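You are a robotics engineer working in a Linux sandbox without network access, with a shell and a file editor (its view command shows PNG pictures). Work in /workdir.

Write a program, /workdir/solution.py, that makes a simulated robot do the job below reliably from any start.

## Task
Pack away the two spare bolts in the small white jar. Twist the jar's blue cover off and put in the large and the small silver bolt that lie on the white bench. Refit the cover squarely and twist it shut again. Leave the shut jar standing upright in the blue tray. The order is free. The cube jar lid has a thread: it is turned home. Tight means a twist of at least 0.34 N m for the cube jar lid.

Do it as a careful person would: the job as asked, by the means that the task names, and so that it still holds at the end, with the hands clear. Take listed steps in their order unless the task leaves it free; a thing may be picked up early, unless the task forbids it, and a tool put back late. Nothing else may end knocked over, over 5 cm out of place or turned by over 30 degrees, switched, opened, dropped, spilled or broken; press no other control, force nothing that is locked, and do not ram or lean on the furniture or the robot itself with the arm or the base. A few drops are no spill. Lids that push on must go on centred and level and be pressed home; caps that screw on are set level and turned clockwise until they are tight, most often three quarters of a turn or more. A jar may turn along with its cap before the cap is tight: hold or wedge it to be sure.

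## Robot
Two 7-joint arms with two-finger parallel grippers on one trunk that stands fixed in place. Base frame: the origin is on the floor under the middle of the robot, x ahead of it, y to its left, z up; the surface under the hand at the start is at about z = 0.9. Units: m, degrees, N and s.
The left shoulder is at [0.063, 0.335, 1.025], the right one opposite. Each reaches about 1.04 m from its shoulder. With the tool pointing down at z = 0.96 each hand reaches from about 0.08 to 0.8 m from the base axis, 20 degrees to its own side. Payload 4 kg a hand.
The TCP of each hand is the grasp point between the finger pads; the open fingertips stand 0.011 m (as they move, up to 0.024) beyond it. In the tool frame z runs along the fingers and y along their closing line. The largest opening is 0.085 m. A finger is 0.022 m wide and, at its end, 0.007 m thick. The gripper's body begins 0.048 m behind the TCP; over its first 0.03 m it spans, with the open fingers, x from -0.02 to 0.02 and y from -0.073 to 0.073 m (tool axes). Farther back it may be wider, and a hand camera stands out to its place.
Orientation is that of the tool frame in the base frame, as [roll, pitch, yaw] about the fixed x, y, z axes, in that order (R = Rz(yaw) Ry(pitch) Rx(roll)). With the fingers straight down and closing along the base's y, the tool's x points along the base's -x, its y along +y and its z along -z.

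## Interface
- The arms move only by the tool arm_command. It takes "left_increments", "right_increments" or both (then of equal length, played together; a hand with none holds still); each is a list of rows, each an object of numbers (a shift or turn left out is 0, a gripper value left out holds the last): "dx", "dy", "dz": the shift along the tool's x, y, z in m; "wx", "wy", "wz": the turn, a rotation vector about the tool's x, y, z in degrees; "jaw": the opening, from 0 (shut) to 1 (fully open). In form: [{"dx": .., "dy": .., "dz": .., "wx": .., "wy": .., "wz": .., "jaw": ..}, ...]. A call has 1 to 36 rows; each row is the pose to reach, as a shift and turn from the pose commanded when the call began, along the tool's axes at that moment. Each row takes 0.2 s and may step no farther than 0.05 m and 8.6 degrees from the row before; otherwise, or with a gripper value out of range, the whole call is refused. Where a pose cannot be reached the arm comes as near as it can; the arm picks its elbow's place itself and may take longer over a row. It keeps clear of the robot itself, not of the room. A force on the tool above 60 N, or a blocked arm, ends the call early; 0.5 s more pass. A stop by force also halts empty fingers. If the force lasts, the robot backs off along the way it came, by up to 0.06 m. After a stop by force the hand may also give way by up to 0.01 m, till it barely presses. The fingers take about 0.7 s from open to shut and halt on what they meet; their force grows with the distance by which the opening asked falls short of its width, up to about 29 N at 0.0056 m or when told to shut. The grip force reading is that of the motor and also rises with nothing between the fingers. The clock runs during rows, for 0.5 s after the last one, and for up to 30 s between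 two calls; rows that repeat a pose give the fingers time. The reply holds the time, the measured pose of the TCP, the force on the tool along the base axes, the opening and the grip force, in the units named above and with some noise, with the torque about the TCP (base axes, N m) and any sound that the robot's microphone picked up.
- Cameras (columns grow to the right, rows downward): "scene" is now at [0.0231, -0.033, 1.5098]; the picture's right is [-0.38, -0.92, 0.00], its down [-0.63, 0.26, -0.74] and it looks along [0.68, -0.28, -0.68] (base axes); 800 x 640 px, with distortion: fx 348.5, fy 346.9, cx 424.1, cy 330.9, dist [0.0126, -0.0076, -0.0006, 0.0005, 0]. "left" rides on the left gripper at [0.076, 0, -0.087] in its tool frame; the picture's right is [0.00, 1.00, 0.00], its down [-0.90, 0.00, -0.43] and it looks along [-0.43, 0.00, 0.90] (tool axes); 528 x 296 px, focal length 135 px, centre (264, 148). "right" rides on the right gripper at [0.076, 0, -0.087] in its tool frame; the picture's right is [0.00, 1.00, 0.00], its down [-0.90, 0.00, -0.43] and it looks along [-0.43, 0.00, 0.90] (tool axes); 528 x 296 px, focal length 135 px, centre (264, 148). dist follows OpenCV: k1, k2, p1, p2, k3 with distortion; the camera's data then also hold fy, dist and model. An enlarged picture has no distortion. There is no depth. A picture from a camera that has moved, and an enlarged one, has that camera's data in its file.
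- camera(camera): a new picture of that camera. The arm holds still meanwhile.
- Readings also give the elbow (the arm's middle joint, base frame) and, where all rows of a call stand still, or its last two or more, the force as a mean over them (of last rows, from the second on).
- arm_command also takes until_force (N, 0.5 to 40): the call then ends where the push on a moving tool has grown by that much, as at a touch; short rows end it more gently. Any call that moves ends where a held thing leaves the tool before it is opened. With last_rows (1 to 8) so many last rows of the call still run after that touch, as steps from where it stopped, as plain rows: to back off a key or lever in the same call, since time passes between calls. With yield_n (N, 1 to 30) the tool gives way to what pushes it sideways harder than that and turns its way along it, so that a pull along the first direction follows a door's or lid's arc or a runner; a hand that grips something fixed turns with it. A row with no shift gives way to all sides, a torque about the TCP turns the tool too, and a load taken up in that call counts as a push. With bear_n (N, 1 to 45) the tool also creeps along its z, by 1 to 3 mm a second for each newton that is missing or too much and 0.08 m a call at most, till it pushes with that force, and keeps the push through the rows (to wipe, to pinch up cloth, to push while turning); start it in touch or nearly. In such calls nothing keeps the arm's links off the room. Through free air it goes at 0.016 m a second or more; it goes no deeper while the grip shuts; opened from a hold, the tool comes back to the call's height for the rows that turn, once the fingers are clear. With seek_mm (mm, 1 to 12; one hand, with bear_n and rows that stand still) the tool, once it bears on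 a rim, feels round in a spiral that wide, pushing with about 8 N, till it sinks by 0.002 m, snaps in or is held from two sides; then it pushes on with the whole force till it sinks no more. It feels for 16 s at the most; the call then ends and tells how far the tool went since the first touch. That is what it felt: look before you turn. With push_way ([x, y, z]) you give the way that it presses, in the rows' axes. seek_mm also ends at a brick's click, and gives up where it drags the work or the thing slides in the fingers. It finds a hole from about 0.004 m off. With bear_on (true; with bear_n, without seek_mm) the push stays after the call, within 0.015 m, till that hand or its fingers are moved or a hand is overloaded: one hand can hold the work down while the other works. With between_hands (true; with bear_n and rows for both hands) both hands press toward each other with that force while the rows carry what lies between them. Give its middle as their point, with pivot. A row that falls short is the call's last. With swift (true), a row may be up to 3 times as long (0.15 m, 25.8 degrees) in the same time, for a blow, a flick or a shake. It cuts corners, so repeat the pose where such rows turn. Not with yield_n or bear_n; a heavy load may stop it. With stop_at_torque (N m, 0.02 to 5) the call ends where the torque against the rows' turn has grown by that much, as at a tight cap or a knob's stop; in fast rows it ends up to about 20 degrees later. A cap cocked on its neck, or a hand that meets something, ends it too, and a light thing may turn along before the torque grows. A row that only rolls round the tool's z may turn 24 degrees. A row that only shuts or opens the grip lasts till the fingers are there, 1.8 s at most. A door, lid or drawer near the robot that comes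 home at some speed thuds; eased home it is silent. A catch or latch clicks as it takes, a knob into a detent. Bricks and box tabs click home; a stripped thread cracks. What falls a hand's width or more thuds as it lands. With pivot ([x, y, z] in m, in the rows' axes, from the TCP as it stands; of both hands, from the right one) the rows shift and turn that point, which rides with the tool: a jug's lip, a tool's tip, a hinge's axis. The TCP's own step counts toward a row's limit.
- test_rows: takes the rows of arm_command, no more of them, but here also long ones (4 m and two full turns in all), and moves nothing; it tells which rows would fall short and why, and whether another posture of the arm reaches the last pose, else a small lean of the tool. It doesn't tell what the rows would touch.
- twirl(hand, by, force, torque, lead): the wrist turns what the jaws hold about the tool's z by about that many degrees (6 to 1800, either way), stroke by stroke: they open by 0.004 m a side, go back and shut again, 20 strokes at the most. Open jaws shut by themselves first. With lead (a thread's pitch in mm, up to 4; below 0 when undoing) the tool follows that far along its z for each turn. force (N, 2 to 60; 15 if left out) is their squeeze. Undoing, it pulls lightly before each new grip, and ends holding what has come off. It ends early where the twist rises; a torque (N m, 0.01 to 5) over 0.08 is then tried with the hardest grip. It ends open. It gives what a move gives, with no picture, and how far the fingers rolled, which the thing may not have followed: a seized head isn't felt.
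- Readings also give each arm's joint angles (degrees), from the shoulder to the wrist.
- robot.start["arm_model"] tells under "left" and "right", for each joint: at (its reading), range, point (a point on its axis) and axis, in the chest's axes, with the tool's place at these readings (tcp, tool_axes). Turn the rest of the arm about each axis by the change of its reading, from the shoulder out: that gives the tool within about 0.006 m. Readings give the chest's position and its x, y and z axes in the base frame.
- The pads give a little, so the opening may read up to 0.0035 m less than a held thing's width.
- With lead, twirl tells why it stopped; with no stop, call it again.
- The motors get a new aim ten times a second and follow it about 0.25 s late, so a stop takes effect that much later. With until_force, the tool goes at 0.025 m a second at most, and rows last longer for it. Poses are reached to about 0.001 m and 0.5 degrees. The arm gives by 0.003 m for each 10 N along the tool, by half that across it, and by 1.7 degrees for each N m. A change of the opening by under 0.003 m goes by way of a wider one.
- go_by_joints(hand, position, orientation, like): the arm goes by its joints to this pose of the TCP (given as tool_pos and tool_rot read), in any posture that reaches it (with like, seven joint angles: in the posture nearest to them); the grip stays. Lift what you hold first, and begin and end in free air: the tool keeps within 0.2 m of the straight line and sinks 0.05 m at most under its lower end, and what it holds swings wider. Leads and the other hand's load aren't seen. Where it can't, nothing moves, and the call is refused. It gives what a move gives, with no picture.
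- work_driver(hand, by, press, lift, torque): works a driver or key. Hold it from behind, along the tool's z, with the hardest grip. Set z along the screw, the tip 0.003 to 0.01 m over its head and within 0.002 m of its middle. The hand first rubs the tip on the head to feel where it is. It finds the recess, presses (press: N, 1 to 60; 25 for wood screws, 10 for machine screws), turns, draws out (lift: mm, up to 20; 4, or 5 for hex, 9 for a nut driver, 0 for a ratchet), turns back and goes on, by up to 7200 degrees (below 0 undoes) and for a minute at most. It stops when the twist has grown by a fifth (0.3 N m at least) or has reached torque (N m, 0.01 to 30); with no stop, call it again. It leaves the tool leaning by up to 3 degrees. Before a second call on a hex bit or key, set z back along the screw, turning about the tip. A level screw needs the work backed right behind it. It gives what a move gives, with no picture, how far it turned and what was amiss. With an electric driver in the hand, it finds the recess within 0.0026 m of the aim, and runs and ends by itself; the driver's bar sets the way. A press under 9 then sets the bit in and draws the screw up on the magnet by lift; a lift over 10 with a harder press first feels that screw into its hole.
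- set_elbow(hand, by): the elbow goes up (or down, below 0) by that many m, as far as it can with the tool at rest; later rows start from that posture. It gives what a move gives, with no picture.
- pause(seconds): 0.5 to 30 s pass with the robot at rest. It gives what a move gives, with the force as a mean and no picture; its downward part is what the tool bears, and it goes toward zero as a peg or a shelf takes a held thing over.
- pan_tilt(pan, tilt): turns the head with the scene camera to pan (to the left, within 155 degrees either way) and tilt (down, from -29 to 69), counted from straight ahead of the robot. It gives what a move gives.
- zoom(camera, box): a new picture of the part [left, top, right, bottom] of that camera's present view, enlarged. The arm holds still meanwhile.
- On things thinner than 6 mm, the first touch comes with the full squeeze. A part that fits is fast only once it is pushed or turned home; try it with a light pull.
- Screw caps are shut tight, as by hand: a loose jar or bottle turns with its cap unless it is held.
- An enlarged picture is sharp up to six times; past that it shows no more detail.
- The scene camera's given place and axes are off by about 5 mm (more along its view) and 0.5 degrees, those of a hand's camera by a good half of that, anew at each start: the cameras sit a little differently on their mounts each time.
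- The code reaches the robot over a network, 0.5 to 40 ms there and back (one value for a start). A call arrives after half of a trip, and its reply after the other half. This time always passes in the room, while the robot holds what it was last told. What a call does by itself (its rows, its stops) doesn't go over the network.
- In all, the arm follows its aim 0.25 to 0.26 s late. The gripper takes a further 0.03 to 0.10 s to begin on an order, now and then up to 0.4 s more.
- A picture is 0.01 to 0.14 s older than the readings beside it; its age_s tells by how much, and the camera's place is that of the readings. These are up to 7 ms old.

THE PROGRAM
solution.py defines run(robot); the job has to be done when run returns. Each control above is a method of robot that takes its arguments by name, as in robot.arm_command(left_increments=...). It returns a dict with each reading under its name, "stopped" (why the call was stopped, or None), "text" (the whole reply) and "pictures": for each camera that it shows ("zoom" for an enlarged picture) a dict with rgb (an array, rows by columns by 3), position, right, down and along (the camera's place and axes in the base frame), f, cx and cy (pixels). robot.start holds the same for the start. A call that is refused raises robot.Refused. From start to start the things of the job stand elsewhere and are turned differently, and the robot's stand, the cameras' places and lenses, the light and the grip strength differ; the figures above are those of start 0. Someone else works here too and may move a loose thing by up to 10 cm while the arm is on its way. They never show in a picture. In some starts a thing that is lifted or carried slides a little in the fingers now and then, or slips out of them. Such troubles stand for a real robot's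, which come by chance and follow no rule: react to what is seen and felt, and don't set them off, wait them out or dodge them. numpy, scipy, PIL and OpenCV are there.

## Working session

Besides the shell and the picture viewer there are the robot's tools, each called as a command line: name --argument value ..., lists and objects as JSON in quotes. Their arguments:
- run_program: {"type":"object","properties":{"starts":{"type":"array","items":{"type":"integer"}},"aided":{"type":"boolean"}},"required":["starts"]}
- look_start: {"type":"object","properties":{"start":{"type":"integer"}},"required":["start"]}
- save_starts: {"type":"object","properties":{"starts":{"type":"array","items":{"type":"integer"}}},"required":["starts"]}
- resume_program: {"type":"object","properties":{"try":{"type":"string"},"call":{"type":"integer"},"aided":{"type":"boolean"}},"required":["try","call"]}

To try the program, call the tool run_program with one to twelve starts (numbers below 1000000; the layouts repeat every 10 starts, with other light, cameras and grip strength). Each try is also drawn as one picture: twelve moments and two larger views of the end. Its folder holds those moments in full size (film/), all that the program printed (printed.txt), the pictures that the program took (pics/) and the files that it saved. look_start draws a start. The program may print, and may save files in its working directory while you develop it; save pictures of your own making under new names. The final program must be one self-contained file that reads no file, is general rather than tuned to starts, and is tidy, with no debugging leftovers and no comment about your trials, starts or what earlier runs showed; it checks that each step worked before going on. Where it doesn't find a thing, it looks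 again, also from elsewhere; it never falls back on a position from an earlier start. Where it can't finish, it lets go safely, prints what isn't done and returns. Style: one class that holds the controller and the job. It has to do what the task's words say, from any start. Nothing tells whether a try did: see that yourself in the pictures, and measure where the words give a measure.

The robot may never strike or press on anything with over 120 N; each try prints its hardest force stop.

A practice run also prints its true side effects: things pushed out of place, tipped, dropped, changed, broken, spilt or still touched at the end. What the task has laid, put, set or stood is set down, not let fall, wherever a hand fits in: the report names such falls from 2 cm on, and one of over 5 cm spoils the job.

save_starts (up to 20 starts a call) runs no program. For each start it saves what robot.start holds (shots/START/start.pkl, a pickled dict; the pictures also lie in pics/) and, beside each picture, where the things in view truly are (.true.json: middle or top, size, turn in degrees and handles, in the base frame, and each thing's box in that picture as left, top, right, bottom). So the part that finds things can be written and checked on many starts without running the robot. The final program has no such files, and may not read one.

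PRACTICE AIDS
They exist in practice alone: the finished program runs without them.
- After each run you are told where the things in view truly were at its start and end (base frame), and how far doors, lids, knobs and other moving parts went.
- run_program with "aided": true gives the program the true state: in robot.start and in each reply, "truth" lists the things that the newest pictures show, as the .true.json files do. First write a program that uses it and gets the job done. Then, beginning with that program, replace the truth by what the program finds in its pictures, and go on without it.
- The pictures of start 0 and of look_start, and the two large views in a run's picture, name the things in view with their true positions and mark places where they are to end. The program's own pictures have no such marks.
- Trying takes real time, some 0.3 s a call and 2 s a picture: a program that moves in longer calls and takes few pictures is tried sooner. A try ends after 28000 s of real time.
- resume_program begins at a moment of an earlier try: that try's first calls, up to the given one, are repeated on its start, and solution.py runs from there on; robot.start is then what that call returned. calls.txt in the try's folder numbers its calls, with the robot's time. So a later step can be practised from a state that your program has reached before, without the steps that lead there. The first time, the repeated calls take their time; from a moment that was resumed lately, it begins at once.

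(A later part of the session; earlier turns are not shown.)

```bash
cd /workdir; ls; ls dev; wc -l dev/core.py; cat dev/core.py | sed -n 1,420p
```

```text
dev
pics
runs
shots
solution.py
start0
bolts.pkl
bs.py
bt.py
bt2.py
bt3.py
bt4.py
build.sh
cb.sh
chaos.py
core.py
core_v1.py
core_v2.py
e1.py
e2.py
e3.py
e4.py
e5.py
e6.py
e7.py
e8.py
e9.py
ed.py
ev.py
floors.pkl
g.py
hook.py
kin.py
lg.sh
lib0.py
mont.py
off.py
res.py
sl.py
st1.py
st2.py
st3.py
st4.py
sv.py
v0.py
v1.py
v2.py
v3.py
v4.py
v5.py
v6.py
v7.py
v8.py
x1.py
1029 dev/core.py
"""Pack two bolts into a screw-top jar and stand the shut jar in the blue tray.

The head camera surveys the bench; the hand cameras measure each thing just before it is
touched. The left hand holds the jar from the side while the right hand turns the lid.
A step whose check fails raises RuntimeError: the hands then let go, the bench is surveyed
again and the job goes on from what is seen. Lengths are in m and angles in degrees.
An azimuth of the tool is the direction from its TCP toward its camera, seen from above.
"""
import cv2
import numpy as np
from scipy.optimize import least_squares
from scipy.spatial import cKDTree
from scipy.spatial.transform import Rotation

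HANDS = ('left', 'right')
SHOULDER = {'left': np.array([0.063, 0.335, 1.025]), 'right': np.array([0.063, -0.335, 1.025])}
PARK = {'left': np.array([0.36, 0.55, 1.17]), 'right': np.array([0.36, -0.62, 1.17])}
CAMERA_OUT = 0.076          # from the TCP to the hand camera, across the tool
WRIST_BACK = 0.31           # from the TCP to the wrist, along the tool
WRIST_REACH = 0.72
EASY_REACH = 0.64           # level distance from a shoulder at which the tool can stay upright
FULL_JAW = 0.085

BENCH = 0.9
JAR_RADIUS, MOUTH_RADIUS, JAR_TOP = 0.030, 0.0285, BENCH + 0.075
LID_RADIUS, LID_HEIGHT, LID_SHUT = 0.0345, 0.014, BENCH + 0.078
LID_LAID = BENCH + LID_HEIGHT
THREAD_TURN, THREAD_PITCH = 270, 0.004
LID_SEATED = LID_SHUT + THREAD_PITCH * THREAD_TURN / 360
TRAY_HALF, TRAY_HEIGHT, TRAY_FLOOR = 0.046, 0.032, 0.002
BOLT_AXIS = BENCH + 0.0055
# length, head length, head radius over the corners, shank radius
BOLT_SIZES = ((0.0303, 0.0053, 0.0075, 0.0041), (0.024, 0.004, 0.0057, 0.0031))
BOLT_MATCH = 0.32

CLEAR = BENCH + 0.125       # TCP height at which the fingers pass over everything
OVER_TRAY = 0.046           # lift that takes the jar over the tray's wall
LID_GRIP = 0.0045           # TCP above the top of a lid that is held by its rim
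SNUG_TORQUE, TIGHT_TORQUE = 0.3, 0.7
WIDTHS = {'lid': (0.063, 0.073), 'jar': (0.054, 0.064), 'bolt': (0.003, 0.018)}


class JarPacker:
    """The controller and the job."""

    def __init__(self, robot):
        self.robot = robot
        self.now = dict(robot.start)
        self.aim = {hand: self.pose(hand) for hand in HANDS}
        self.mount = {}
        for hand in HANDS:
            point, axes = self.pose(hand)
            camera = robot.start['pictures'][hand]
            self.mount[hand] = dict(camera, position=axes.T @ (camera['position'] - point),
                                    **{k: axes.T @ camera[k] for k in ('right', 'down', 'along')})
        self.camera_error = {}      # of the head in the base frame, of a hand in its tool frame
        self.parked = set()
        self.load = {}              # per hand: (kind of thing, where it can be put back)
        self.clamping = False
        self.scene = self.picture = self.clutter = None
        self.jar = self.lid = self.tray = None      # lid is None while it is on the jar
        self.bolts = []
        self.not_bolts = []
        self.packed = self.vain_searches = 0
        self.metal = 0.0            # area of the jar's floor that bolts cover
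        self.closure = 'as found'   # then 'loose', then 'tight'

    # ------------------------------------------------------------------ geometry

    @staticmethod
    def heading(azimuth):
        return np.array([np.cos(np.radians(azimuth)), np.sin(np.radians(azimuth))])

    @staticmethod
    def wrap(angle, period=360):
        return (angle + period / 2) % period - period / 2

    @staticmethod
    def distance(a, b):
        return np.linalg.norm(np.asarray(a)[..., :2] - np.asarray(b)[..., :2], axis=-1)

    @staticmethod
    def circle(radius, z=0.0, count=48):
        angle = np.arange(count) * 2 * np.pi / count
        return np.c_[radius * np.cos(angle), radius * np.sin(angle), np.full(count, z)]

    @staticmethod
    def bearing(hand, point):
        """Azimuth of a point as seen from a shoulder."""
        x, y = np.asarray(point)[:2] - SHOULDER[hand][:2]
        return np.degrees(np.arctan2(y, x))

    def nearer_hand(self, *points):
        return min(HANDS, key=lambda hand: self.distance(points, SHOULDER[hand]).max())

    def tool_axes(self, azimuth, pitch=90):
        """Tool frame that points `pitch` below level."""
        out, up = np.r_[self.heading(azimuth), 0], np.array([0, 0, 1.0])
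        sin, cos = np.sin(np.radians(pitch)), np.cos(np.radians(pitch))
        x, z = out * sin + up * cos, out * cos - up * sin
        return np.c_[x, np.cross(z, x), z]

    def downward(self, hand, point, azimuth):
        """Tool frame that points down, leaning outward only as far as the reach demands."""
        hinge = np.r_[self.heading(self.bearing(hand, point) - 90), 0]
        for lean in range(0, 41, 2):
            axes = Rotation.from_rotvec(hinge * lean, degrees=True).as_matrix() @ self.tool_axes(azimuth)
            if np.linalg.norm(point - WRIST_BACK * axes[:, 2] - SHOULDER[hand]) <= WRIST_REACH:
                return axes
        raise RuntimeError('a thing lies out of reach')

    # ------------------------------------------------------------------ arms

    def call(self, name, **arguments):
        reply = getattr(self.robot, name)(**arguments)
        self.now.update(reply)
        return reply

    def pose(self, hand):
        turn = Rotation.from_euler('xyz', self.now[hand + '_tool_rot'], degrees=True)
        return np.array(self.now[hand + '_tool_pos'], float), turn.as_matrix()

    def azimuth(self, hand):
        x, y, _ = self.aim[hand][1][:, 0]
        return np.degrees(np.arctan2(y, x))

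    def holds(self, hand, kind):
        low, high = WIDTHS[kind]
        return low < self.now[hand + '_grip_width'] < high

    def play(self, hand, point, axes, shares, **guard):
        """Go the given shares of the straight way to a pose; tell whether the call was stopped."""
        start, frame = self.aim[hand]
        way = np.r_[frame.T @ (point - start), Rotation.from_matrix(frame.T @ axes).as_rotvec(degrees=True)]
        rows = [dict(zip(('dx', 'dy', 'dz', 'wx', 'wy', 'wz'), (way * share).tolist())) for share in shares]
        stopped = self.call('arm_command', **{hand + '_increments': rows}, **guard).get('stopped')
        self.aim[hand] = (point, axes)
        reached, turned = self.pose(hand)
        if stopped or 'bear_n' in guard or np.linalg.norm(reached - point) > 0.004:
            give = turned.T @ self.now[hand + '_contact_force'] * (0.00015, 0.00015, 0.0003)
            twist = Rotation.from_rotvec(-1.7 * np.array(self.now[hand + '_torque']), degrees=True)
            self.aim[hand] = (reached - turned @ give, twist.as_matrix() @ turned)
        if hand in self.load and not self.holds(hand, self.load[hand][0]):
            raise RuntimeError(f'the {self.load.pop(hand)[0]} slipped out of the fingers')
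        if stopped and not guard:
            raise RuntimeError(f'the {hand} arm was stopped: {stopped}')
        return bool(stopped)

    def move(self, hand, point, axes=None, step=0.035, turn=8.0, **guard):
        """Straight move with a soft start and end."""
        start, frame = self.aim[hand]
        point, axes = np.array(point, float), frame if axes is None else axes
        angle = np.degrees(Rotation.from_matrix(frame.T @ axes).magnitude())
        count = int(max(np.linalg.norm(point - start) / step, angle / turn))
        speeds = np.r_[0.4, np.ones(min(count, 32)), 0.5, 0.15]
        return self.play(hand, point, axes, np.cumsum(speeds) / speeds.sum(), **guard)

    def rise(self, hand, z, **guard):
        return self.move(hand, np.r_[self.aim[hand][0][:2], z], step=0.02, **guard)

    def lower(self, hand, z, beyond=0.0, axes=None):
        """Feel straight down to height z, and `beyond` it; return the height of a touch or None."""
        start, frame = self.aim[hand]
        depth = start[2] - z + beyond
        if depth < 0.0005:
            return None
        slow = min(depth, beyond + 0.006)
        quick = np.linspace(0, depth - slow, min(int((depth - slow) / 0.005) + 2, 22))
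        steps = np.r_[quick[1:], np.linspace(depth - slow, depth, min(int(slow / 0.0015) + 2, 14))[1:]]
        target = np.r_[start[:2], z - beyond]
        if self.play(hand, target, frame if axes is None else axes, steps / depth, until_force=3.0):
            return self.pose(hand)[0][2]
        return None

    def swing(self, hand, point, axes, like):
        """Move by the joints, which also puts the elbow back in a good place."""
        angles = Rotation.from_matrix(axes).as_euler('xyz', degrees=True)
        goal = dict(hand=hand, position=point.tolist(), orientation=angles.tolist(), like=[float(a) for a in like])
        self.parked.discard(hand)
        for share in (0.35, 0.6, None):
            try:
                reply = self.call('go_by_joints', **goal)
                break
            except self.robot.Refused:
                if share is None:
                    raise
                self.move(hand, self.aim[hand][0] + share * (point - self.aim[hand][0]))
        self.aim[hand] = self.pose(hand)
        if reply.get('stopped'):
            raise RuntimeError(f'the {hand} arm was stopped: {reply["stopped"]}')

    def swing_upright(self, hand, point, azimuth):
        side = 1 if hand == 'right' else -1
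        bearing = self.bearing(hand, point)
        like = (side * bearing, 15, 0, 75, 0, 90, side * self.wrap(azimuth - bearing))
        self.swing(hand, point, self.tool_axes(azimuth), like)

    def aloft(self, hand, point):
        """A place high over a point, near enough to the shoulder for any turn of the wrist."""
        reach = np.clip(self.distance(point, SHOULDER[hand]), 0.33, 0.58)
        return np.r_[SHOULDER[hand][:2] + reach * self.heading(self.bearing(hand, point)), BENCH + 0.21]

    def hover(self, hand, xy, azimuth, z=CLEAR):
        """Bring the tool over a place through free air, with the other arm out of the way."""
        point = np.r_[xy[:2], z]
        if hand in self.parked:
            self.park(HANDS[hand == 'left'])
            self.swing_upright(hand, self.aloft(hand, point), azimuth)
        here = self.aim[hand][0]
        if here[2] < min(z, CLEAR) - 0.002:
            self.rise(hand, min(z, CLEAR))
        before = self.wrap(self.azimuth(hand) - self.bearing(hand, here))
        after = self.wrap(azimuth - self.bearing(hand, point))
        if abs(after - before) > 120:
            half = (self.aim[hand][0] + point) / 2
            self.move(hand, half, self.downward(hand, half, self.bearing(hand, half) + (before + after) / 2))
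        self.move(hand, point, self.downward(hand, point, azimuth))

    def park(self, hand):
        """Take an empty hand up and out of the head camera's view."""
        if hand in self.parked:
            return
        if self.aim[hand][0][2] < CLEAR - 0.002:
            self.rise(hand, CLEAR)
        high = self.aloft(hand, self.aim[hand][0])
        if self.aim[hand][0][2] < high[2] - 0.01:
            self.move(hand, high)
        azimuth = self.bearing(hand, PARK[hand]) + (60 if hand == 'right' else -60)
        self.swing_upright(hand, PARK[hand], azimuth)
        self.parked.add(hand)

    def jaws(self, hand, opening):
        self.load.pop(hand, None)
        self.call('arm_command', **{hand + '_increments': [{'jaw': min(opening / FULL_JAW, 1.0)}]})

    def grip(self, hand, kind):
        self.jaws(hand, 0.0)
        if not self.holds(hand, kind):
            raise RuntimeError(f'the fingers missed the {kind}')

    def take(self, hand, kind):
        """Grip a thing that is to be carried; every move then checks that it is still held."""
        self.grip(hand, kind)
        self.load[hand] = (kind, self.aim[hand])

    def let_go(self):
        """Put back what is carried, open the hands and park them."""
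        for hand, (_, (point, axes)) in list(self.load.items()):
            try:
                self.rise(hand, max(self.aim[hand][0][2], CLEAR))
                self.move(hand, np.r_[point[:2], self.aim[hand][0][2]], axes)
                self.lower(hand, point[2], beyond=0.004)
            except RuntimeError as trouble:
                print('While putting a thing back:', trouble)
        for hand in reversed(HANDS):
            width = self.now[hand + '_grip_width']
            if hand == 'left' and self.clamping:
                self.unclamp()
            elif hand not in self.parked:
                self.jaws(hand, width + 0.012)
                self.rise(hand, max(self.aim[hand][0][2], CLEAR))
        for hand in HANDS:
            self.park(hand)

    # ------------------------------------------------------------------ pictures

    @staticmethod
    def project(picture, points):
        ray = points - picture['position']
        depth = np.maximum(ray @ picture['along'], 1e-3)
        u, v = ray @ picture['right'] / depth, ray @ picture['down'] / depth
        if 'dist' in picture:
            k1, k2, p1, p2, k3 = picture['dist']
            r = np.minimum(u * u + v * v, 3)
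            gain = 1 + r * (k1 + r * (k2 + r * k3))
            u, v = (u * gain + 2 * p1 * u * v + p2 * (r + 2 * u * u),
                    v * gain + 2 * p2 * u * v + p1 * (r + 2 * v * v))
        return np.stack([picture['cx'] + picture['f'] * u,
                         picture['cy'] + picture.get('fy', picture['f']) * v], -1)

    @staticmethod
    def sighted(picture, point, z):
        """Where the line of sight through a point meets the level z."""
        eye = picture['position']
        return eye + (point - eye) * (z - eye[2]) / min(point[2] - eye[2], -1e-3)

    @staticmethod
    def balanced(picture):
        """The picture scaled so that the white bench is a neutral 200."""
        pixels = picture['rgb'][::4, ::4].reshape(-1, 3)
        pale = pixels.min(1)
        white = np.median(pixels[pale >= np.percentile(pale, 65)], 0)
        return dict(picture, rgb=picture['rgb'] * (200 / np.maximum(white, 1)).astype('f4'))

    def look(self, camera, point, radius):
        """Enlarged picture of a level disc."""
        view, error = self.scene, self.camera_error.get(camera, np.zeros(3))
        if camera in HANDS:
            tcp, axes = self.pose(camera)
            mount = self.mount[camera]
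            error = axes @ error
            view = dict(mount, position=tcp + axes @ mount['position'] + error,
                        **{k: axes @ mount[k] for k in ('right', 'down', 'along')})
        size = np.array(view['rgb'].shape[1::-1])
        rim = np.clip(self.project(view, self.circle(radius) + point), 0, size)
        half = size / 2 * np.clip((np.ptp(rim, axis=0) / size).max(), 1 / 6, 0.95)
        middle = np.clip((rim.min(0) + rim.max(0)) / 2, half, size - half)
        box = [int(edge) for edge in np.r_[middle - half, middle + half]]
        picture = self.balanced(self.call('zoom', camera=camera, box=box)['pictures']['zoom'])
        self.picture = dict(picture, position=picture['position'] + error)
        return self.picture

    def plan_view(self, picture, point, half, cell):
        """The picture laid on the level plane through a point: colours, seen cells, their places."""
        steps = np.arange(-int(half / cell), int(half / cell) + 1) * cell
        places = np.stack(np.meshgrid(point[0] + steps, point[1] + steps), -1)
        pixels = self.project(picture, np.dstack([places, np.full(places.shape[:2], point[2])])).astype('f4')
        seen = ((pixels > 1) & (pixels < np.array(picture['rgb'].shape[1::-1]) - 2)).all(-1)
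        rgb = cv2.remap(picture['rgb'], pixels, None, cv2.INTER_LINEAR, borderMode=cv2.BORDER_REPLICATE)
        return rgb, seen, places

    @staticmethod
    def slope(image, blur):
        """Gradient as complex numbers."""
        image = cv2.GaussianBlur(image, (0, 0), blur)
        return (cv2.Sobel(image, -1, 1, 0) + 1j * cv2.Sobel(image, -1, 0, 1)) / 8

    @staticmethod
    def blue(rgb):
        """Mask of blue things, with its border half way up the change of colour."""
        r, g, b = cv2.split(cv2.GaussianBlur(rgb, (0, 0), 0.7))
        tint = b - r
        sure = ((tint > 0.15 * (b + r) + 12) & (b > 1.12 * g)).astype('u1')
        near = np.ones((7, 7), 'u1')
        over_half = 2 * tint > cv2.dilate(tint, near) + cv2.erode(tint, near)
        return cv2.erode(sure, near[:5, :5]) | (cv2.dilate(sure, near[:3, :3]) & over_half)

    def fit_outline(self, picture, mask, border, model, guess):
        """Fit a convex model's outline to a mask's border.

        The pose is x, y, z and, if the guess has one, the yaw in radians. Returns the share of
        the outline that lies on the border, and the pose.
        """
        def outline(pose):
            turn = Rotation.from_rotvec([0, 0, sum(pose[3:])]).as_matrix()
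            pixels = self.project(picture, model @ turn.T + pose[:3])
            return pixels[cv2.convexHull(pixels.astype('f4'), returnPoints=False)[:, 0]]

        def outside(pose, pixels):
            corners = outline(pose)
            sides = np.roll(corners, -1, 0) - corners
            normals = sides[:, ::-1] * (1, -1) / np.maximum(np.linalg.norm(sides, axis=1), 1e-9)[:, None]
            return (pixels @ normals.T - (corners * normals).sum(1)).max(1) + 0.5

        pose = np.array(guess, float)
        mm = 0.001 * picture['f'] / ((pose[:3] - picture['position']) @ picture['along'])
        for gate in np.maximum(np.array([14, 6, 2.5]) * mm, 2.5):
            near = border[np.abs(outside(pose, border)) < gate]
            if len(near) < 20:
                return 0.0, pose
            pose = least_squares(outside, pose, args=(near[::1 + len(near) // 200],), loss='cauchy',
                                 f_scale=gate / 4, x_scale=[0.001, 0.001, 0.003, 0.03][:len(pose)],
                                 max_nfev=15).x
        corners = np.clip(np.round(outline(pose)), -2000, 2000).astype('i4')
        area = cv2.fillConvexPoly(np.zeros_like(mask), corners, 1) > 0
        line = np.argwhere(cv2.polylines(np.zeros_like(mask), [corners], True, 1))[:, ::-1]
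        if not len(line) or mask[area].mean() < 0.6:
            return 0.0, pose
        matched = cKDTree(border).query(line)[0] < max(1.6, 1.2 * mm)
        return matched.sum() / max(len(line), 0.85 * cv2.arcLength(corners, True)), pose

    def find_blue(self, picture, kind, top, guess=None):
        """Best fit of the lid or the tray whose top is near the given level: (score, pose)."""
        if kind == 'lid':
            radius, yaws = LID_RADIUS, [[]]
            model = np.vstack([self.circle(radius), self.circle(radius, -LID_HEIGHT)])
        else:
            radius, yaws = TRAY_HALF, [[0.0], [0.52], [1.05]]
            model = np.array([(x, y, z) for x in (-radius, radius) for y in (-radius, radius)
                              for z in (0, -TRAY_HEIGHT)])
        mask = self.blue(picture['rgb'])
        contours = [c for c in cv2.findContours(mask, cv2.RETR_LIST, cv2.CHAIN_APPROX_NONE)[0] if len(c) > 30]
        seeds = [] if guess is None else [guess[:2]]
        solid = np.zeros_like(mask)
        for contour in contours:
            cv2.fillPoly(solid, [contour], 1)
        for area in (solid, mask):
            depth = cv2.distanceTransform(area, cv2.DIST_L2, 5)
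            for _ in range(6):
                _, size, _, (u, v) = cv2.minMaxLoc(depth)
                cv2.circle(depth, (u, v), int(1.3 * size), 0, -1)
                ray = (picture['along'] + picture['right'] * (u - picture['cx']) / picture['f']
                       + picture['down'] * (v - picture['cy']) / picture['f'])
                point = self.sighted(picture, picture['position'] + ray, top + model[:, 2].mean())
                size *= (point - picture['position']) @ picture['along'] / picture['f']
                if 0.5 < size / radius < 1.6 and all(self.distance(point, seed) > 0.004 for seed in seeds):
                    seeds.append(point[:2])
        fits = [(0.0, None)]
        if contours:
            border = np.vstack(contours)[:, 0].astype(float)
            for seed in seeds:
                fits += [self.fit_outline(picture, mask, border, model, np.r_[seed, top, yaw]) for yaw in yaws]
        slack = max(0.1 * (picture['position'][2] - top), 0.02)
        return max((fit for fit in fits if not fit[0] or abs(fit[1][2] - top) < slack), key=lambda fit: fit[0])

    def find_mouth(self, picture, xy, half, cell):
        """Best match of the open jar's mouth, a dark disc in a pale rim: (score, place)."""
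        reach = int(0.035 / cell)
        rgb, seen, places = self.plan_view(picture, np.r_[xy, JAR_TOP], half + 0.035, cell)
        edges = self.slope(np.log(rgb.mean(2) + 25), 0.8) * seen * (1 - cv2.dilate(self.blue(rgb), None))
        edges /= np.hypot(np.abs(edges), 0.02)
        field = np.dstack([edges.real, edges.imag]).astype('f4')
        steps = np.arange(-reach, reach + 1)
        spokes = steps + 1j * steps[:, None]
        matches = []
        for radius in MOUTH_RADIUS + np.array([-0.0007, 0, 0.0007]):
            weight = np.exp(-0.5 * ((np.abs(spokes) - radius / cell) / 0.6) ** 2)
            ring = spokes / np.maximum(np.abs(spokes), 1) * weight / weight.sum()
            scores = cv2.matchTemplate(field, np.dstack([ring.real, ring.imag]).astype('f4'), cv2.TM_CCORR)
            _, score, _, (u, v) = cv2.minMaxLoc(scores)
```

```bash
cd /workdir; cat dev/core.py | sed -n 420,760p
```

```text
            _, score, _, (u, v) = cv2.minMaxLoc(scores)
            matches.append((score, places[v + reach, u + reach]))
        return max(matches, key=lambda match: match[0])

    def find_specks(self, picture, xy, half):
        """Grey spots of a bolt's size on the white bench: a list of (merit, place)."""
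        rgb, seen, places = self.plan_view(picture, np.r_[xy, BOLT_AXIS], half, 0.001)
        rgb = cv2.GaussianBlur(rgb, (0, 0), 0.8)
        grey = rgb.mean(2)
        disc = cv2.getStructuringElement(cv2.MORPH_ELLIPSE, (31, 31))
        bench = 1.0 + cv2.morphologyEx(cv2.medianBlur(np.clip(grey, 0, 255).astype('u1'), 9), cv2.MORPH_CLOSE, disc)
        dark, tint = 1 - grey / bench, np.ptp(rgb, axis=2) / bench
        mask = (((dark > 0.17) | (tint > 0.17)) & (bench > 110) & seen).astype('u1')
        for operation in (cv2.MORPH_CLOSE, cv2.MORPH_OPEN):
            mask = cv2.morphologyEx(mask, operation, np.ones((4, 4), 'u1'))
        count, labels, stats, _ = cv2.connectedComponentsWithStats(mask)
        specks = []
        for label in range(1, count):
            if not 150 < stats[label, cv2.CC_STAT_AREA] < 950:
                continue
            spot = labels == label
            length = max(cv2.minAreaRect(np.argwhere(spot).astype('f4'))[1])
            away = cv2.distanceTransform((~spot).astype('u1'), cv2.DIST_L2, 3)
            around = (away > 3) & (away < 11)
            level = np.median(bench[spot])
            alone = (seen & (grey > 0.8 * level) & (tint < 0.15))[around].mean()
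            if (16 < length < 50 and level > 148 and alone > 0.6 and dark[spot].mean() < 0.46
                    and np.percentile(tint[spot], 85) < 0.14):
                specks.append((alone + min(level, 180) / 200, places[spot].mean(0)))
        return specks

    def bolt_pattern(self, size, axis, sight, cell):
        """Weights for the edges and the shade of a bolt, and for a band round it that should be bare."""
        length, head, head_radius, shank_radius = size
        reach, fine = int(0.026 / cell), 3
        shape = np.zeros((fine * (2 * reach + 1),) * 2, 'u1')
        for section, ends in ((self.circle(head_radius, count=6), (0, head)),
                              (self.circle(shank_radius, count=16), (head, length))):
            corners = np.vstack([section + (0, 0, end - length / 2) for end in ends]) @ axis.T
            flat = corners[:, :2] - np.outer(corners[:, 2], sight[:2] / sight[2])
            cv2.fillConvexPoly(shape, cv2.convexHull(np.round((flat / cell + reach) * fine + 1).astype('i4')), 255)
        shape = cv2.resize(shape, None, fx=1 / fine, fy=1 / fine, interpolation=cv2.INTER_AREA)
        edges = self.slope(shape.astype('f4'), 0.5) ** 2
        edges /= np.abs(edges).sum()
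        away = cv2.distanceTransform((shape < 128).astype('u1'), cv2.DIST_L2, 3) * cell
        band = (away > 0.0025) & (away < 0.0065)
        band = band / band.sum()
        weights = np.dstack([edges.real, edges.imag, -0.8 * band, 0.3 * (shape / shape.sum() - band)])
        return (weights * np.sqrt(length / BOLT_SIZES[0][0])).astype('f4')

    def find_bolt(self, picture, xy, half, azimuths):
        """Best match of a lying bolt: (score, place, azimuth from head to tip, size)."""
        cell, point = 0.0006, np.r_[xy, BOLT_AXIS]
        rgb, seen, places = self.plan_view(picture, point, half + 0.026, cell)
        grey = np.log(rgb.mean(2) + 25)
        edges = (self.slope(grey - cv2.GaussianBlur(grey, (0, 0), 2), 0.8) * seen) ** 2
        edges /= np.abs(edges) + 0.011 ** 2
        matt = cv2.morphologyEx(grey, cv2.MORPH_OPEN, np.ones((7, 7), 'u1'))
        shade = np.minimum(cv2.morphologyEx(matt, cv2.MORPH_BLACKHAT, np.ones((35, 35), 'u1')) / 0.45, 1)
        field = np.dstack([edges.real, edges.imag, np.abs(edges), shade]).astype('f4')
        matches = []
        for size in BOLT_SIZES:
            for azimuth in azimuths:
                axis = Rotation.from_euler('zyz', (90, 90, azimuth), degrees=True).as_matrix()
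                pattern = self.bolt_pattern(size, axis, point - picture['position'], cell)
                _, score, _, (u, v) = cv2.minMaxLoc(cv2.matchTemplate(field, pattern, cv2.TM_CCORR))
                matches.append((score, places[v + len(pattern) // 2, u + len(pattern) // 2], azimuth, size))
        return max(matches, key=lambda match: match[0])

    def metal_in_jar(self, picture):
        """Area that bright metal covers on the dark floor of the open jar."""
        cell = 0.0004
        rgb, _, places = self.plan_view(picture, np.r_[self.jar, BOLT_AXIS], 0.03, cell)
        grey = cv2.GaussianBlur(np.log(rgb.mean(2) + 10), (0, 0), 1.2)
        inside = self.distance(places, self.jar) < 0.0235
        disc = cv2.getStructuringElement(cv2.MORPH_ELLIPSE, (41, 41))
        floor = cv2.dilate(cv2.erode(np.where(inside, grey, grey.max()), disc) * inside, disc)
        bright = ((grey - floor > 0.3) & inside).astype('u1')
        return cv2.morphologyEx(bright, cv2.MORPH_OPEN, np.ones((5, 5), 'u1')).sum() * cell ** 2

    # ------------------------------------------------------------------ finding things

    def survey(self):
        """Find the things of the job and the free bench: with the head camera, else from close by."""
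        for hand in HANDS:
            self.park(hand)
        if self.scene is None:
            self.call('pan_tilt', pan=0, tilt=52)
        self.scene = self.balanced(self.call('camera', camera='scene')['pictures']['scene'])
        self.scene['position'] = self.scene['position'] + self.camera_error.get('scene', 0)
        views = [(self.look('scene', np.array([0.52, y, BENCH]), 0.26), (0.52, y), 0.3) for y in (0.3, -0.05, -0.4)]
        if not self.read_views(views) and not self.read_views(views + list(self.close_views())):
            raise RuntimeError('the jar, its lid or the tray is not to be seen')
        self.map_clutter()
        self.bolts = []
        if self.packed < 2:
            self.note_bolts(views)

    def close_views(self, first=()):
        """Views (picture, middle, half width) from the hand cameras, station by station over the bench."""
        for station in list(first) + [np.array([x, y]) for y in (0.3, 0.08, -0.14, -0.36) for x in (0.42, 0.6)]:
            hand = self.nearer_hand(station)
            if self.now[hand + '_grip_width'] < 0.08:
                self.jaws(hand, FULL_JAW)
            yield self.look_down(hand, station, BENCH, 0.14, CLEAR + 0.09), station, 0.16

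    def read_views(self, views):
        """Note the jar, the lid and the tray; tell whether all three were seen."""
        def best(kind, top):
            score, pose, picture = max((self.find_blue(view[0], kind, top) + view[:1] for view in views),
                                       key=lambda fit: fit[0])
            return np.r_[self.sighted(picture, pose[:3], top)[:2], pose[3:]] if score > 0.4 else None

        score, jar = 0.0, None
        if self.closure == 'loose':
            score, jar = max((self.find_mouth(*view, 0.001) for view in views), key=lambda match: match[0])
        is_open = score > 0.8
        lid, tray = best('lid', LID_LAID if is_open else LID_SHUT), best('tray', BENCH + TRAY_HEIGHT)
        if lid is None or tray is None:
            return False
        self.jar, self.lid, self.tray = (jar, lid, tray) if is_open else (lid, None, tray)
        return True

    def map_clutter(self):
        """Distance of each bench cell from the bench's edge and from all but the jar and its lid."""
        cell = 0.002
        rgb, seen, places = self.plan_view(self.scene, (0.5, 0.0, BENCH), 0.66, cell)
        grey = rgb.mean(2)
        plain = (np.abs(self.slope(np.log(grey + 25), 0.7)) < 0.035) & (grey > 110) & (np.ptp(rgb, axis=2) < 35)
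        plain = cv2.morphologyEx((plain & seen).astype('u1'), cv2.MORPH_OPEN, np.ones((7, 7), 'u1'))
        labels = cv2.connectedComponents(plain, connectivity=4)[1]
        free = labels == 1 + np.argmax(np.bincount(labels.ravel(), (grey > 170).ravel(), 2)[1:])
        free = cv2.medianBlur(free.astype('u1'), 7) > 0
        for z in np.linspace(BENCH, LID_SHUT, 4):
            free |= self.distance(places, self.sighted(self.scene, np.r_[self.jar, z], BENCH)) < 0.058
        if self.lid is not None:
            free |= self.distance(places, self.lid) < 0.06
        self.clutter = (places[0, 0], cell, cv2.distanceTransform(free.astype('u1'), cv2.DIST_L2, 5) * cell)

    def note_bolts(self, views):
        specks = [speck for view in views for speck in self.find_specks(*view)]
        for _, place in sorted(specks, key=lambda speck: -speck[0]):
            reachable = self.distance(place, SHOULDER[self.nearer_hand(place)]) < 0.78
            known = any(self.distance(place, other) < 0.025 for other in self.bolts + self.not_bolts)
            if reachable and not known and self.distance(place, self.jar) > JAR_RADIUS + 0.008:
                self.bolts.append(place)

    def look_down(self, hand, xy, level, radius, z=CLEAR, azimuth=None):
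        """Picture of a place from straight above."""
        if azimuth is None:
            azimuth = self.approach(hand, xy) if hand in self.load else self.bearing(hand, xy)
        self.hover(hand, xy[:2] - CAMERA_OUT * self.heading(azimuth), azimuth, z)
        return self.look(hand, np.r_[xy[:2], level], radius)

    def search_bolts(self, wanted):
        """Look from close by till so many bolts are known, first where the head camera is blind."""
        if len(self.bolts) >= wanted:
            return
        for view in self.close_views([self.sighted(self.scene, np.r_[self.jar, JAR_TOP], BENCH)[:2],
                                      self.tray[:2] + (0.05, 0)]):
            self.note_bolts([view])
            if len(self.bolts) >= wanted:
                return

    def calibrate(self):
        """Correct all three cameras, with the shut jar as the mark."""
        seen = self.jar
        for hand in HANDS:
            if hand not in self.camera_error:
                self.calibrate_hand(hand)
        plausible = self.distance(self.jar, seen) < 0.03
        self.camera_error['scene'] = np.r_[(self.jar - seen) * plausible, 0]

    def calibrate_hand(self, hand):
        """Find how a hand camera sits on its mount, from two opposite views of the shut jar."""
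        self.jar = self.measure(hand, 'lid', self.jar, LID_SHUT)[:2]
        frames, places = [], []
        for turn in (60, -60):
            azimuth = self.bearing(hand, self.jar) + turn
            self.hover(hand, self.jar - 0.04 * self.heading(azimuth), azimuth)
            score, pose = self.find_blue(self.look(hand, np.r_[self.jar, LID_SHUT], 0.05), 'lid', LID_SHUT)
            if score < 0.6:
                raise RuntimeError('the jar is no longer where it was seen')
            frames.append(self.pose(hand)[1])
            places.append(pose)
        matrix = np.vstack([(frames[0] - frames[1])[:2], frames[0][2], frames[1][2]])
        misfit = np.r_[(places[1] - places[0])[:2], LID_SHUT - places[0][2], LID_SHUT - places[1][2]]
        error = np.linalg.lstsq(matrix, misfit, rcond=None)[0]
        if np.abs(error).max() > 0.012:
            raise RuntimeError('two views of the jar disagree')
        self.camera_error[hand] = error
        self.jar = (places[0] + frames[0] @ error)[:2]

    def measure(self, hand, kind, xy, top, azimuth=None, z=CLEAR):
        """Pose of the lid, the tray or the jar's mouth from close above; from higher up if it has moved."""
        radius = 0.085 if kind == 'tray' else 0.055
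        for wide in (False, False, True, False, False):
            span = 0.16 if wide else radius
            picture = self.look_down(hand, xy, top, span, z + 0.14 * wide, azimuth)
            if kind == 'mouth':
                score, pose = self.find_mouth(picture, xy[:2], span - 0.025, 0.001 if wide else 0.0004)
                score -= 0.2
            else:
                score, pose = self.find_blue(picture, kind, top, xy)
            if score > 0.5:
                centred, xy = self.distance(pose, xy) < 0.02, pose
                if centred and not wide:
                    return pose
        raise RuntimeError(f'the {"jar" if kind == "mouth" else kind} is no longer where it was seen')

    def look_into_jar(self, hand):
        """Measure where the open jar stands; tell whether a new bolt shows on its floor."""
        self.jar = self.measure(hand, 'mouth', self.jar, JAR_TOP)
        before, self.metal = self.metal, self.metal_in_jar(self.picture)
        return bool(self.metal > before + 55e-6)

    def lid_in_hand(self):
        """Where the camera sees the top of the lid that the right hand holds, in the tool frame."""
        tcp, axes = self.pose('right')
        guess = tcp + LID_GRIP * axes[:, 2]
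        score, pose = self.find_blue(self.look('right', guess, 0.048), 'lid', guess[2], guess)
        if score < 0.45:
            raise RuntimeError('the lid is not square in the fingers')
        return axes.T @ (pose - tcp)

    # ------------------------------------------------------------------ choosing places

    def room(self, places):
        """Distance from places to the nearest bolt, clutter or edge of the bench."""
        corner, cell, distances = self.clutter
        cells = np.clip(np.round((places - corner) / cell).astype(int), 0, len(distances) - 1)
        gaps = [self.distance(places, bolt) - 0.018 for bolt in self.bolts]
        return np.min([distances[cells[..., 1], cells[..., 0]]] + gaps, 0)

    def tray_gap(self, places):
        """Distance from places to the tray's outer wall, below zero within it."""
        turn = Rotation.from_rotvec([0, 0, self.tray[2]]).as_matrix()[:2, :2]
        return np.abs((places - self.tray[:2]) @ turn).max(-1) - TRAY_HALF

    @staticmethod
    def bench_places():
        return np.mgrid[0.3:0.72:0.01, -0.5:0.4:0.01].reshape(2, -1).T

    def work_margin(self, places):
        """By how much places leave both hands the reach and the room to work on a jar there."""
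        margins = [EASY_REACH - self.distance(places, SHOULDER[hand]) for hand in HANDS]
        margins += [places[..., 0] - 0.42, self.tray_gap(places) - 0.06]
        margins += [self.distance(places, bolt) - 0.09 for bolt in self.bolts]
        margins += [self.room(places + (0, y)) - 0.06 for y in (0.0, 0.045, 0.09, 0.135)]
        return np.min(margins, 0)

    def lid_place(self):
        """A free place near the jar, out of the way of the holding hand and of the bolts."""
        places = self.bench_places()
        margins = [EASY_REACH - 0.02 - self.distance(places, SHOULDER['right']), self.room(places) - 0.05]
        margins += [self.distance(places, self.jar + (0, y)) - gap for y, gap in ((0, 0.105), (0.07, 0.13), (0.14, 0.13))]
        margins += [self.distance(places, other) - 0.09 for other in self.bolts + [self.lid] * (self.lid is not None)]
        way = np.linspace(self.jar, places, 6)
        cost = self.distance(places, self.jar) + np.maximum(places[:, 0] - self.jar[0], 0)
        cost -= 2 * np.minimum(self.room(way[1:]).min(0), 0.085) + 20 * np.minimum(np.min(margins, 0), 0)
        return places[np.argmin(cost)]

    def approach(self, hand, xy):
        """Azimuth for a look at a place that keeps what the hand carries over free bench."""
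        bearing = self.bearing(hand, xy)
        return max(bearing + np.arange(-90, 91, 15), key=lambda angle:
                   min(self.room(xy[:2] - 0.1 * self.heading(angle)), 0.06) - 1e-4 * abs(angle - bearing))

    def finger_room(self, xy, azimuth, opening):
        """Gap that the open hand leaves to the other things when it comes down at a place."""
        across = np.outer((-1, 1), self.heading(azimuth + 90))
        tips, knuckles = xy + across * (opening / 2 + 0.004), xy + across * (opening / 2 + 0.025)
        gaps = [np.abs(self.tray_gap(tips)) - 0.012,
                self.distance(np.vstack([tips, knuckles]), self.jar) - JAR_RADIUS - 0.021]
        others = [(bolt, 0.016) for bolt in self.bolts] + [(self.lid, LID_RADIUS)] * (self.lid is not None)
        gaps += [self.distance(tips, place) - radius - 0.012 for place, radius in others
                 if self.distance(place, xy) > 0.02]
        return min(gap.min() for gap in gaps)

    # ------------------------------------------------------------------ the jar

    def lift_jar(self, hand, azimuth, clearance):
        """Take the jar from above and raise it; return the TCP's height at the grip."""
        is_open = self.lid is not None
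        self.jar = self.measure(hand, 'mouth' if is_open else 'lid', self.jar, JAR_TOP if is_open else LID_SHUT,
                                azimuth)[:2]
        self.jaws(hand, FULL_JAW)
        self.hover(hand, self.jar, azimuth, JAR_TOP + 0.035)
        height = JAR_TOP - 0.004
        if self.lower(hand, height, axes=self.downward(hand, np.r_[self.jar, height], azimuth)):
            raise RuntimeError('the fingers met something on the way down to the jar')
        self.take(hand, 'jar' if is_open else 'lid')
        self.rise(hand, height + clearance)
        return height

    def stand_jar(self, hand, xy, height):
        """Carry the jar to a place and set it down there; tell whether it met the level it should."""
        point, axes = self.load[hand][1]
        self.move(hand, np.r_[xy, self.aim[hand][0][2]], axes, step=0.025)
        touch = self.lower(hand, height, beyond=0.014)
        if touch is None or touch > height + 0.014:
            self.rise(hand, CLEAR)
            return False
        self.jar = np.array(xy)
        self.jaws(hand, FULL_JAW)
        self.rise(hand, CLEAR)
        return True

    def make_room(self):
        """Move the jar if the hands cannot work on it where it stands; tell whether it was moved."""
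        places = self.bench_places()
        if self.lid is not None:
            places = places[self.distance(places, self.lid) > 0.1]
        margins = self.work_margin(places)
        if self.work_margin(self.jar) >= min(0.0, margins.max()) - (0.02 if self.closure == 'loose' else 0.007):
            return False
        target = places[np.argmin(self.distance(places, self.jar) - 20 * np.minimum(margins - 0.015, 0))]
        hand = self.nearer_hand(self.jar, target)
        over_tray = self.tray_gap(np.linspace(self.jar, target, 20)).min() < JAR_RADIUS + 0.015
        height = self.lift_jar(hand, self.bearing(hand, self.jar), OVER_TRAY if over_tray else 0.025)
        if not self.stand_jar(hand, target, height):
            raise RuntimeError('the place for the jar was not free')
        return True

    def clamp(self):
        """Take hold of the jar's body with the left hand, from the side."""
        axes = self.tool_axes(-90, 18)
        self.jaws('left', FULL_JAW)
        self.swing('left', np.r_[self.jar + (0, 0.18), BENCH + 0.18], axes, (-40, 60, -47, 112, -52, 46, 142))
        self.clamping = True
        self.move('left', np.r_[self.jar + (0, 0.09), BENCH + 0.085], axes)
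        for y, z in ((0.06, 0.055), (0.004, 0.035)):
            if self.move('left', np.r_[self.jar + (0, y), BENCH + z], axes, step=0.005, until_force=4.0):
                raise RuntimeError('the holding hand met something on its way to the jar')
        self.grip('left', 'jar')

    def unclamp(self):
        self.jaws('left', FULL_JAW)
        point = self.aim['left'][0]
        self.move('left', point + (0, 0.06, 0.022), step=0.02)
        self.move('left', point + (0, 0.21, 0.16))
```

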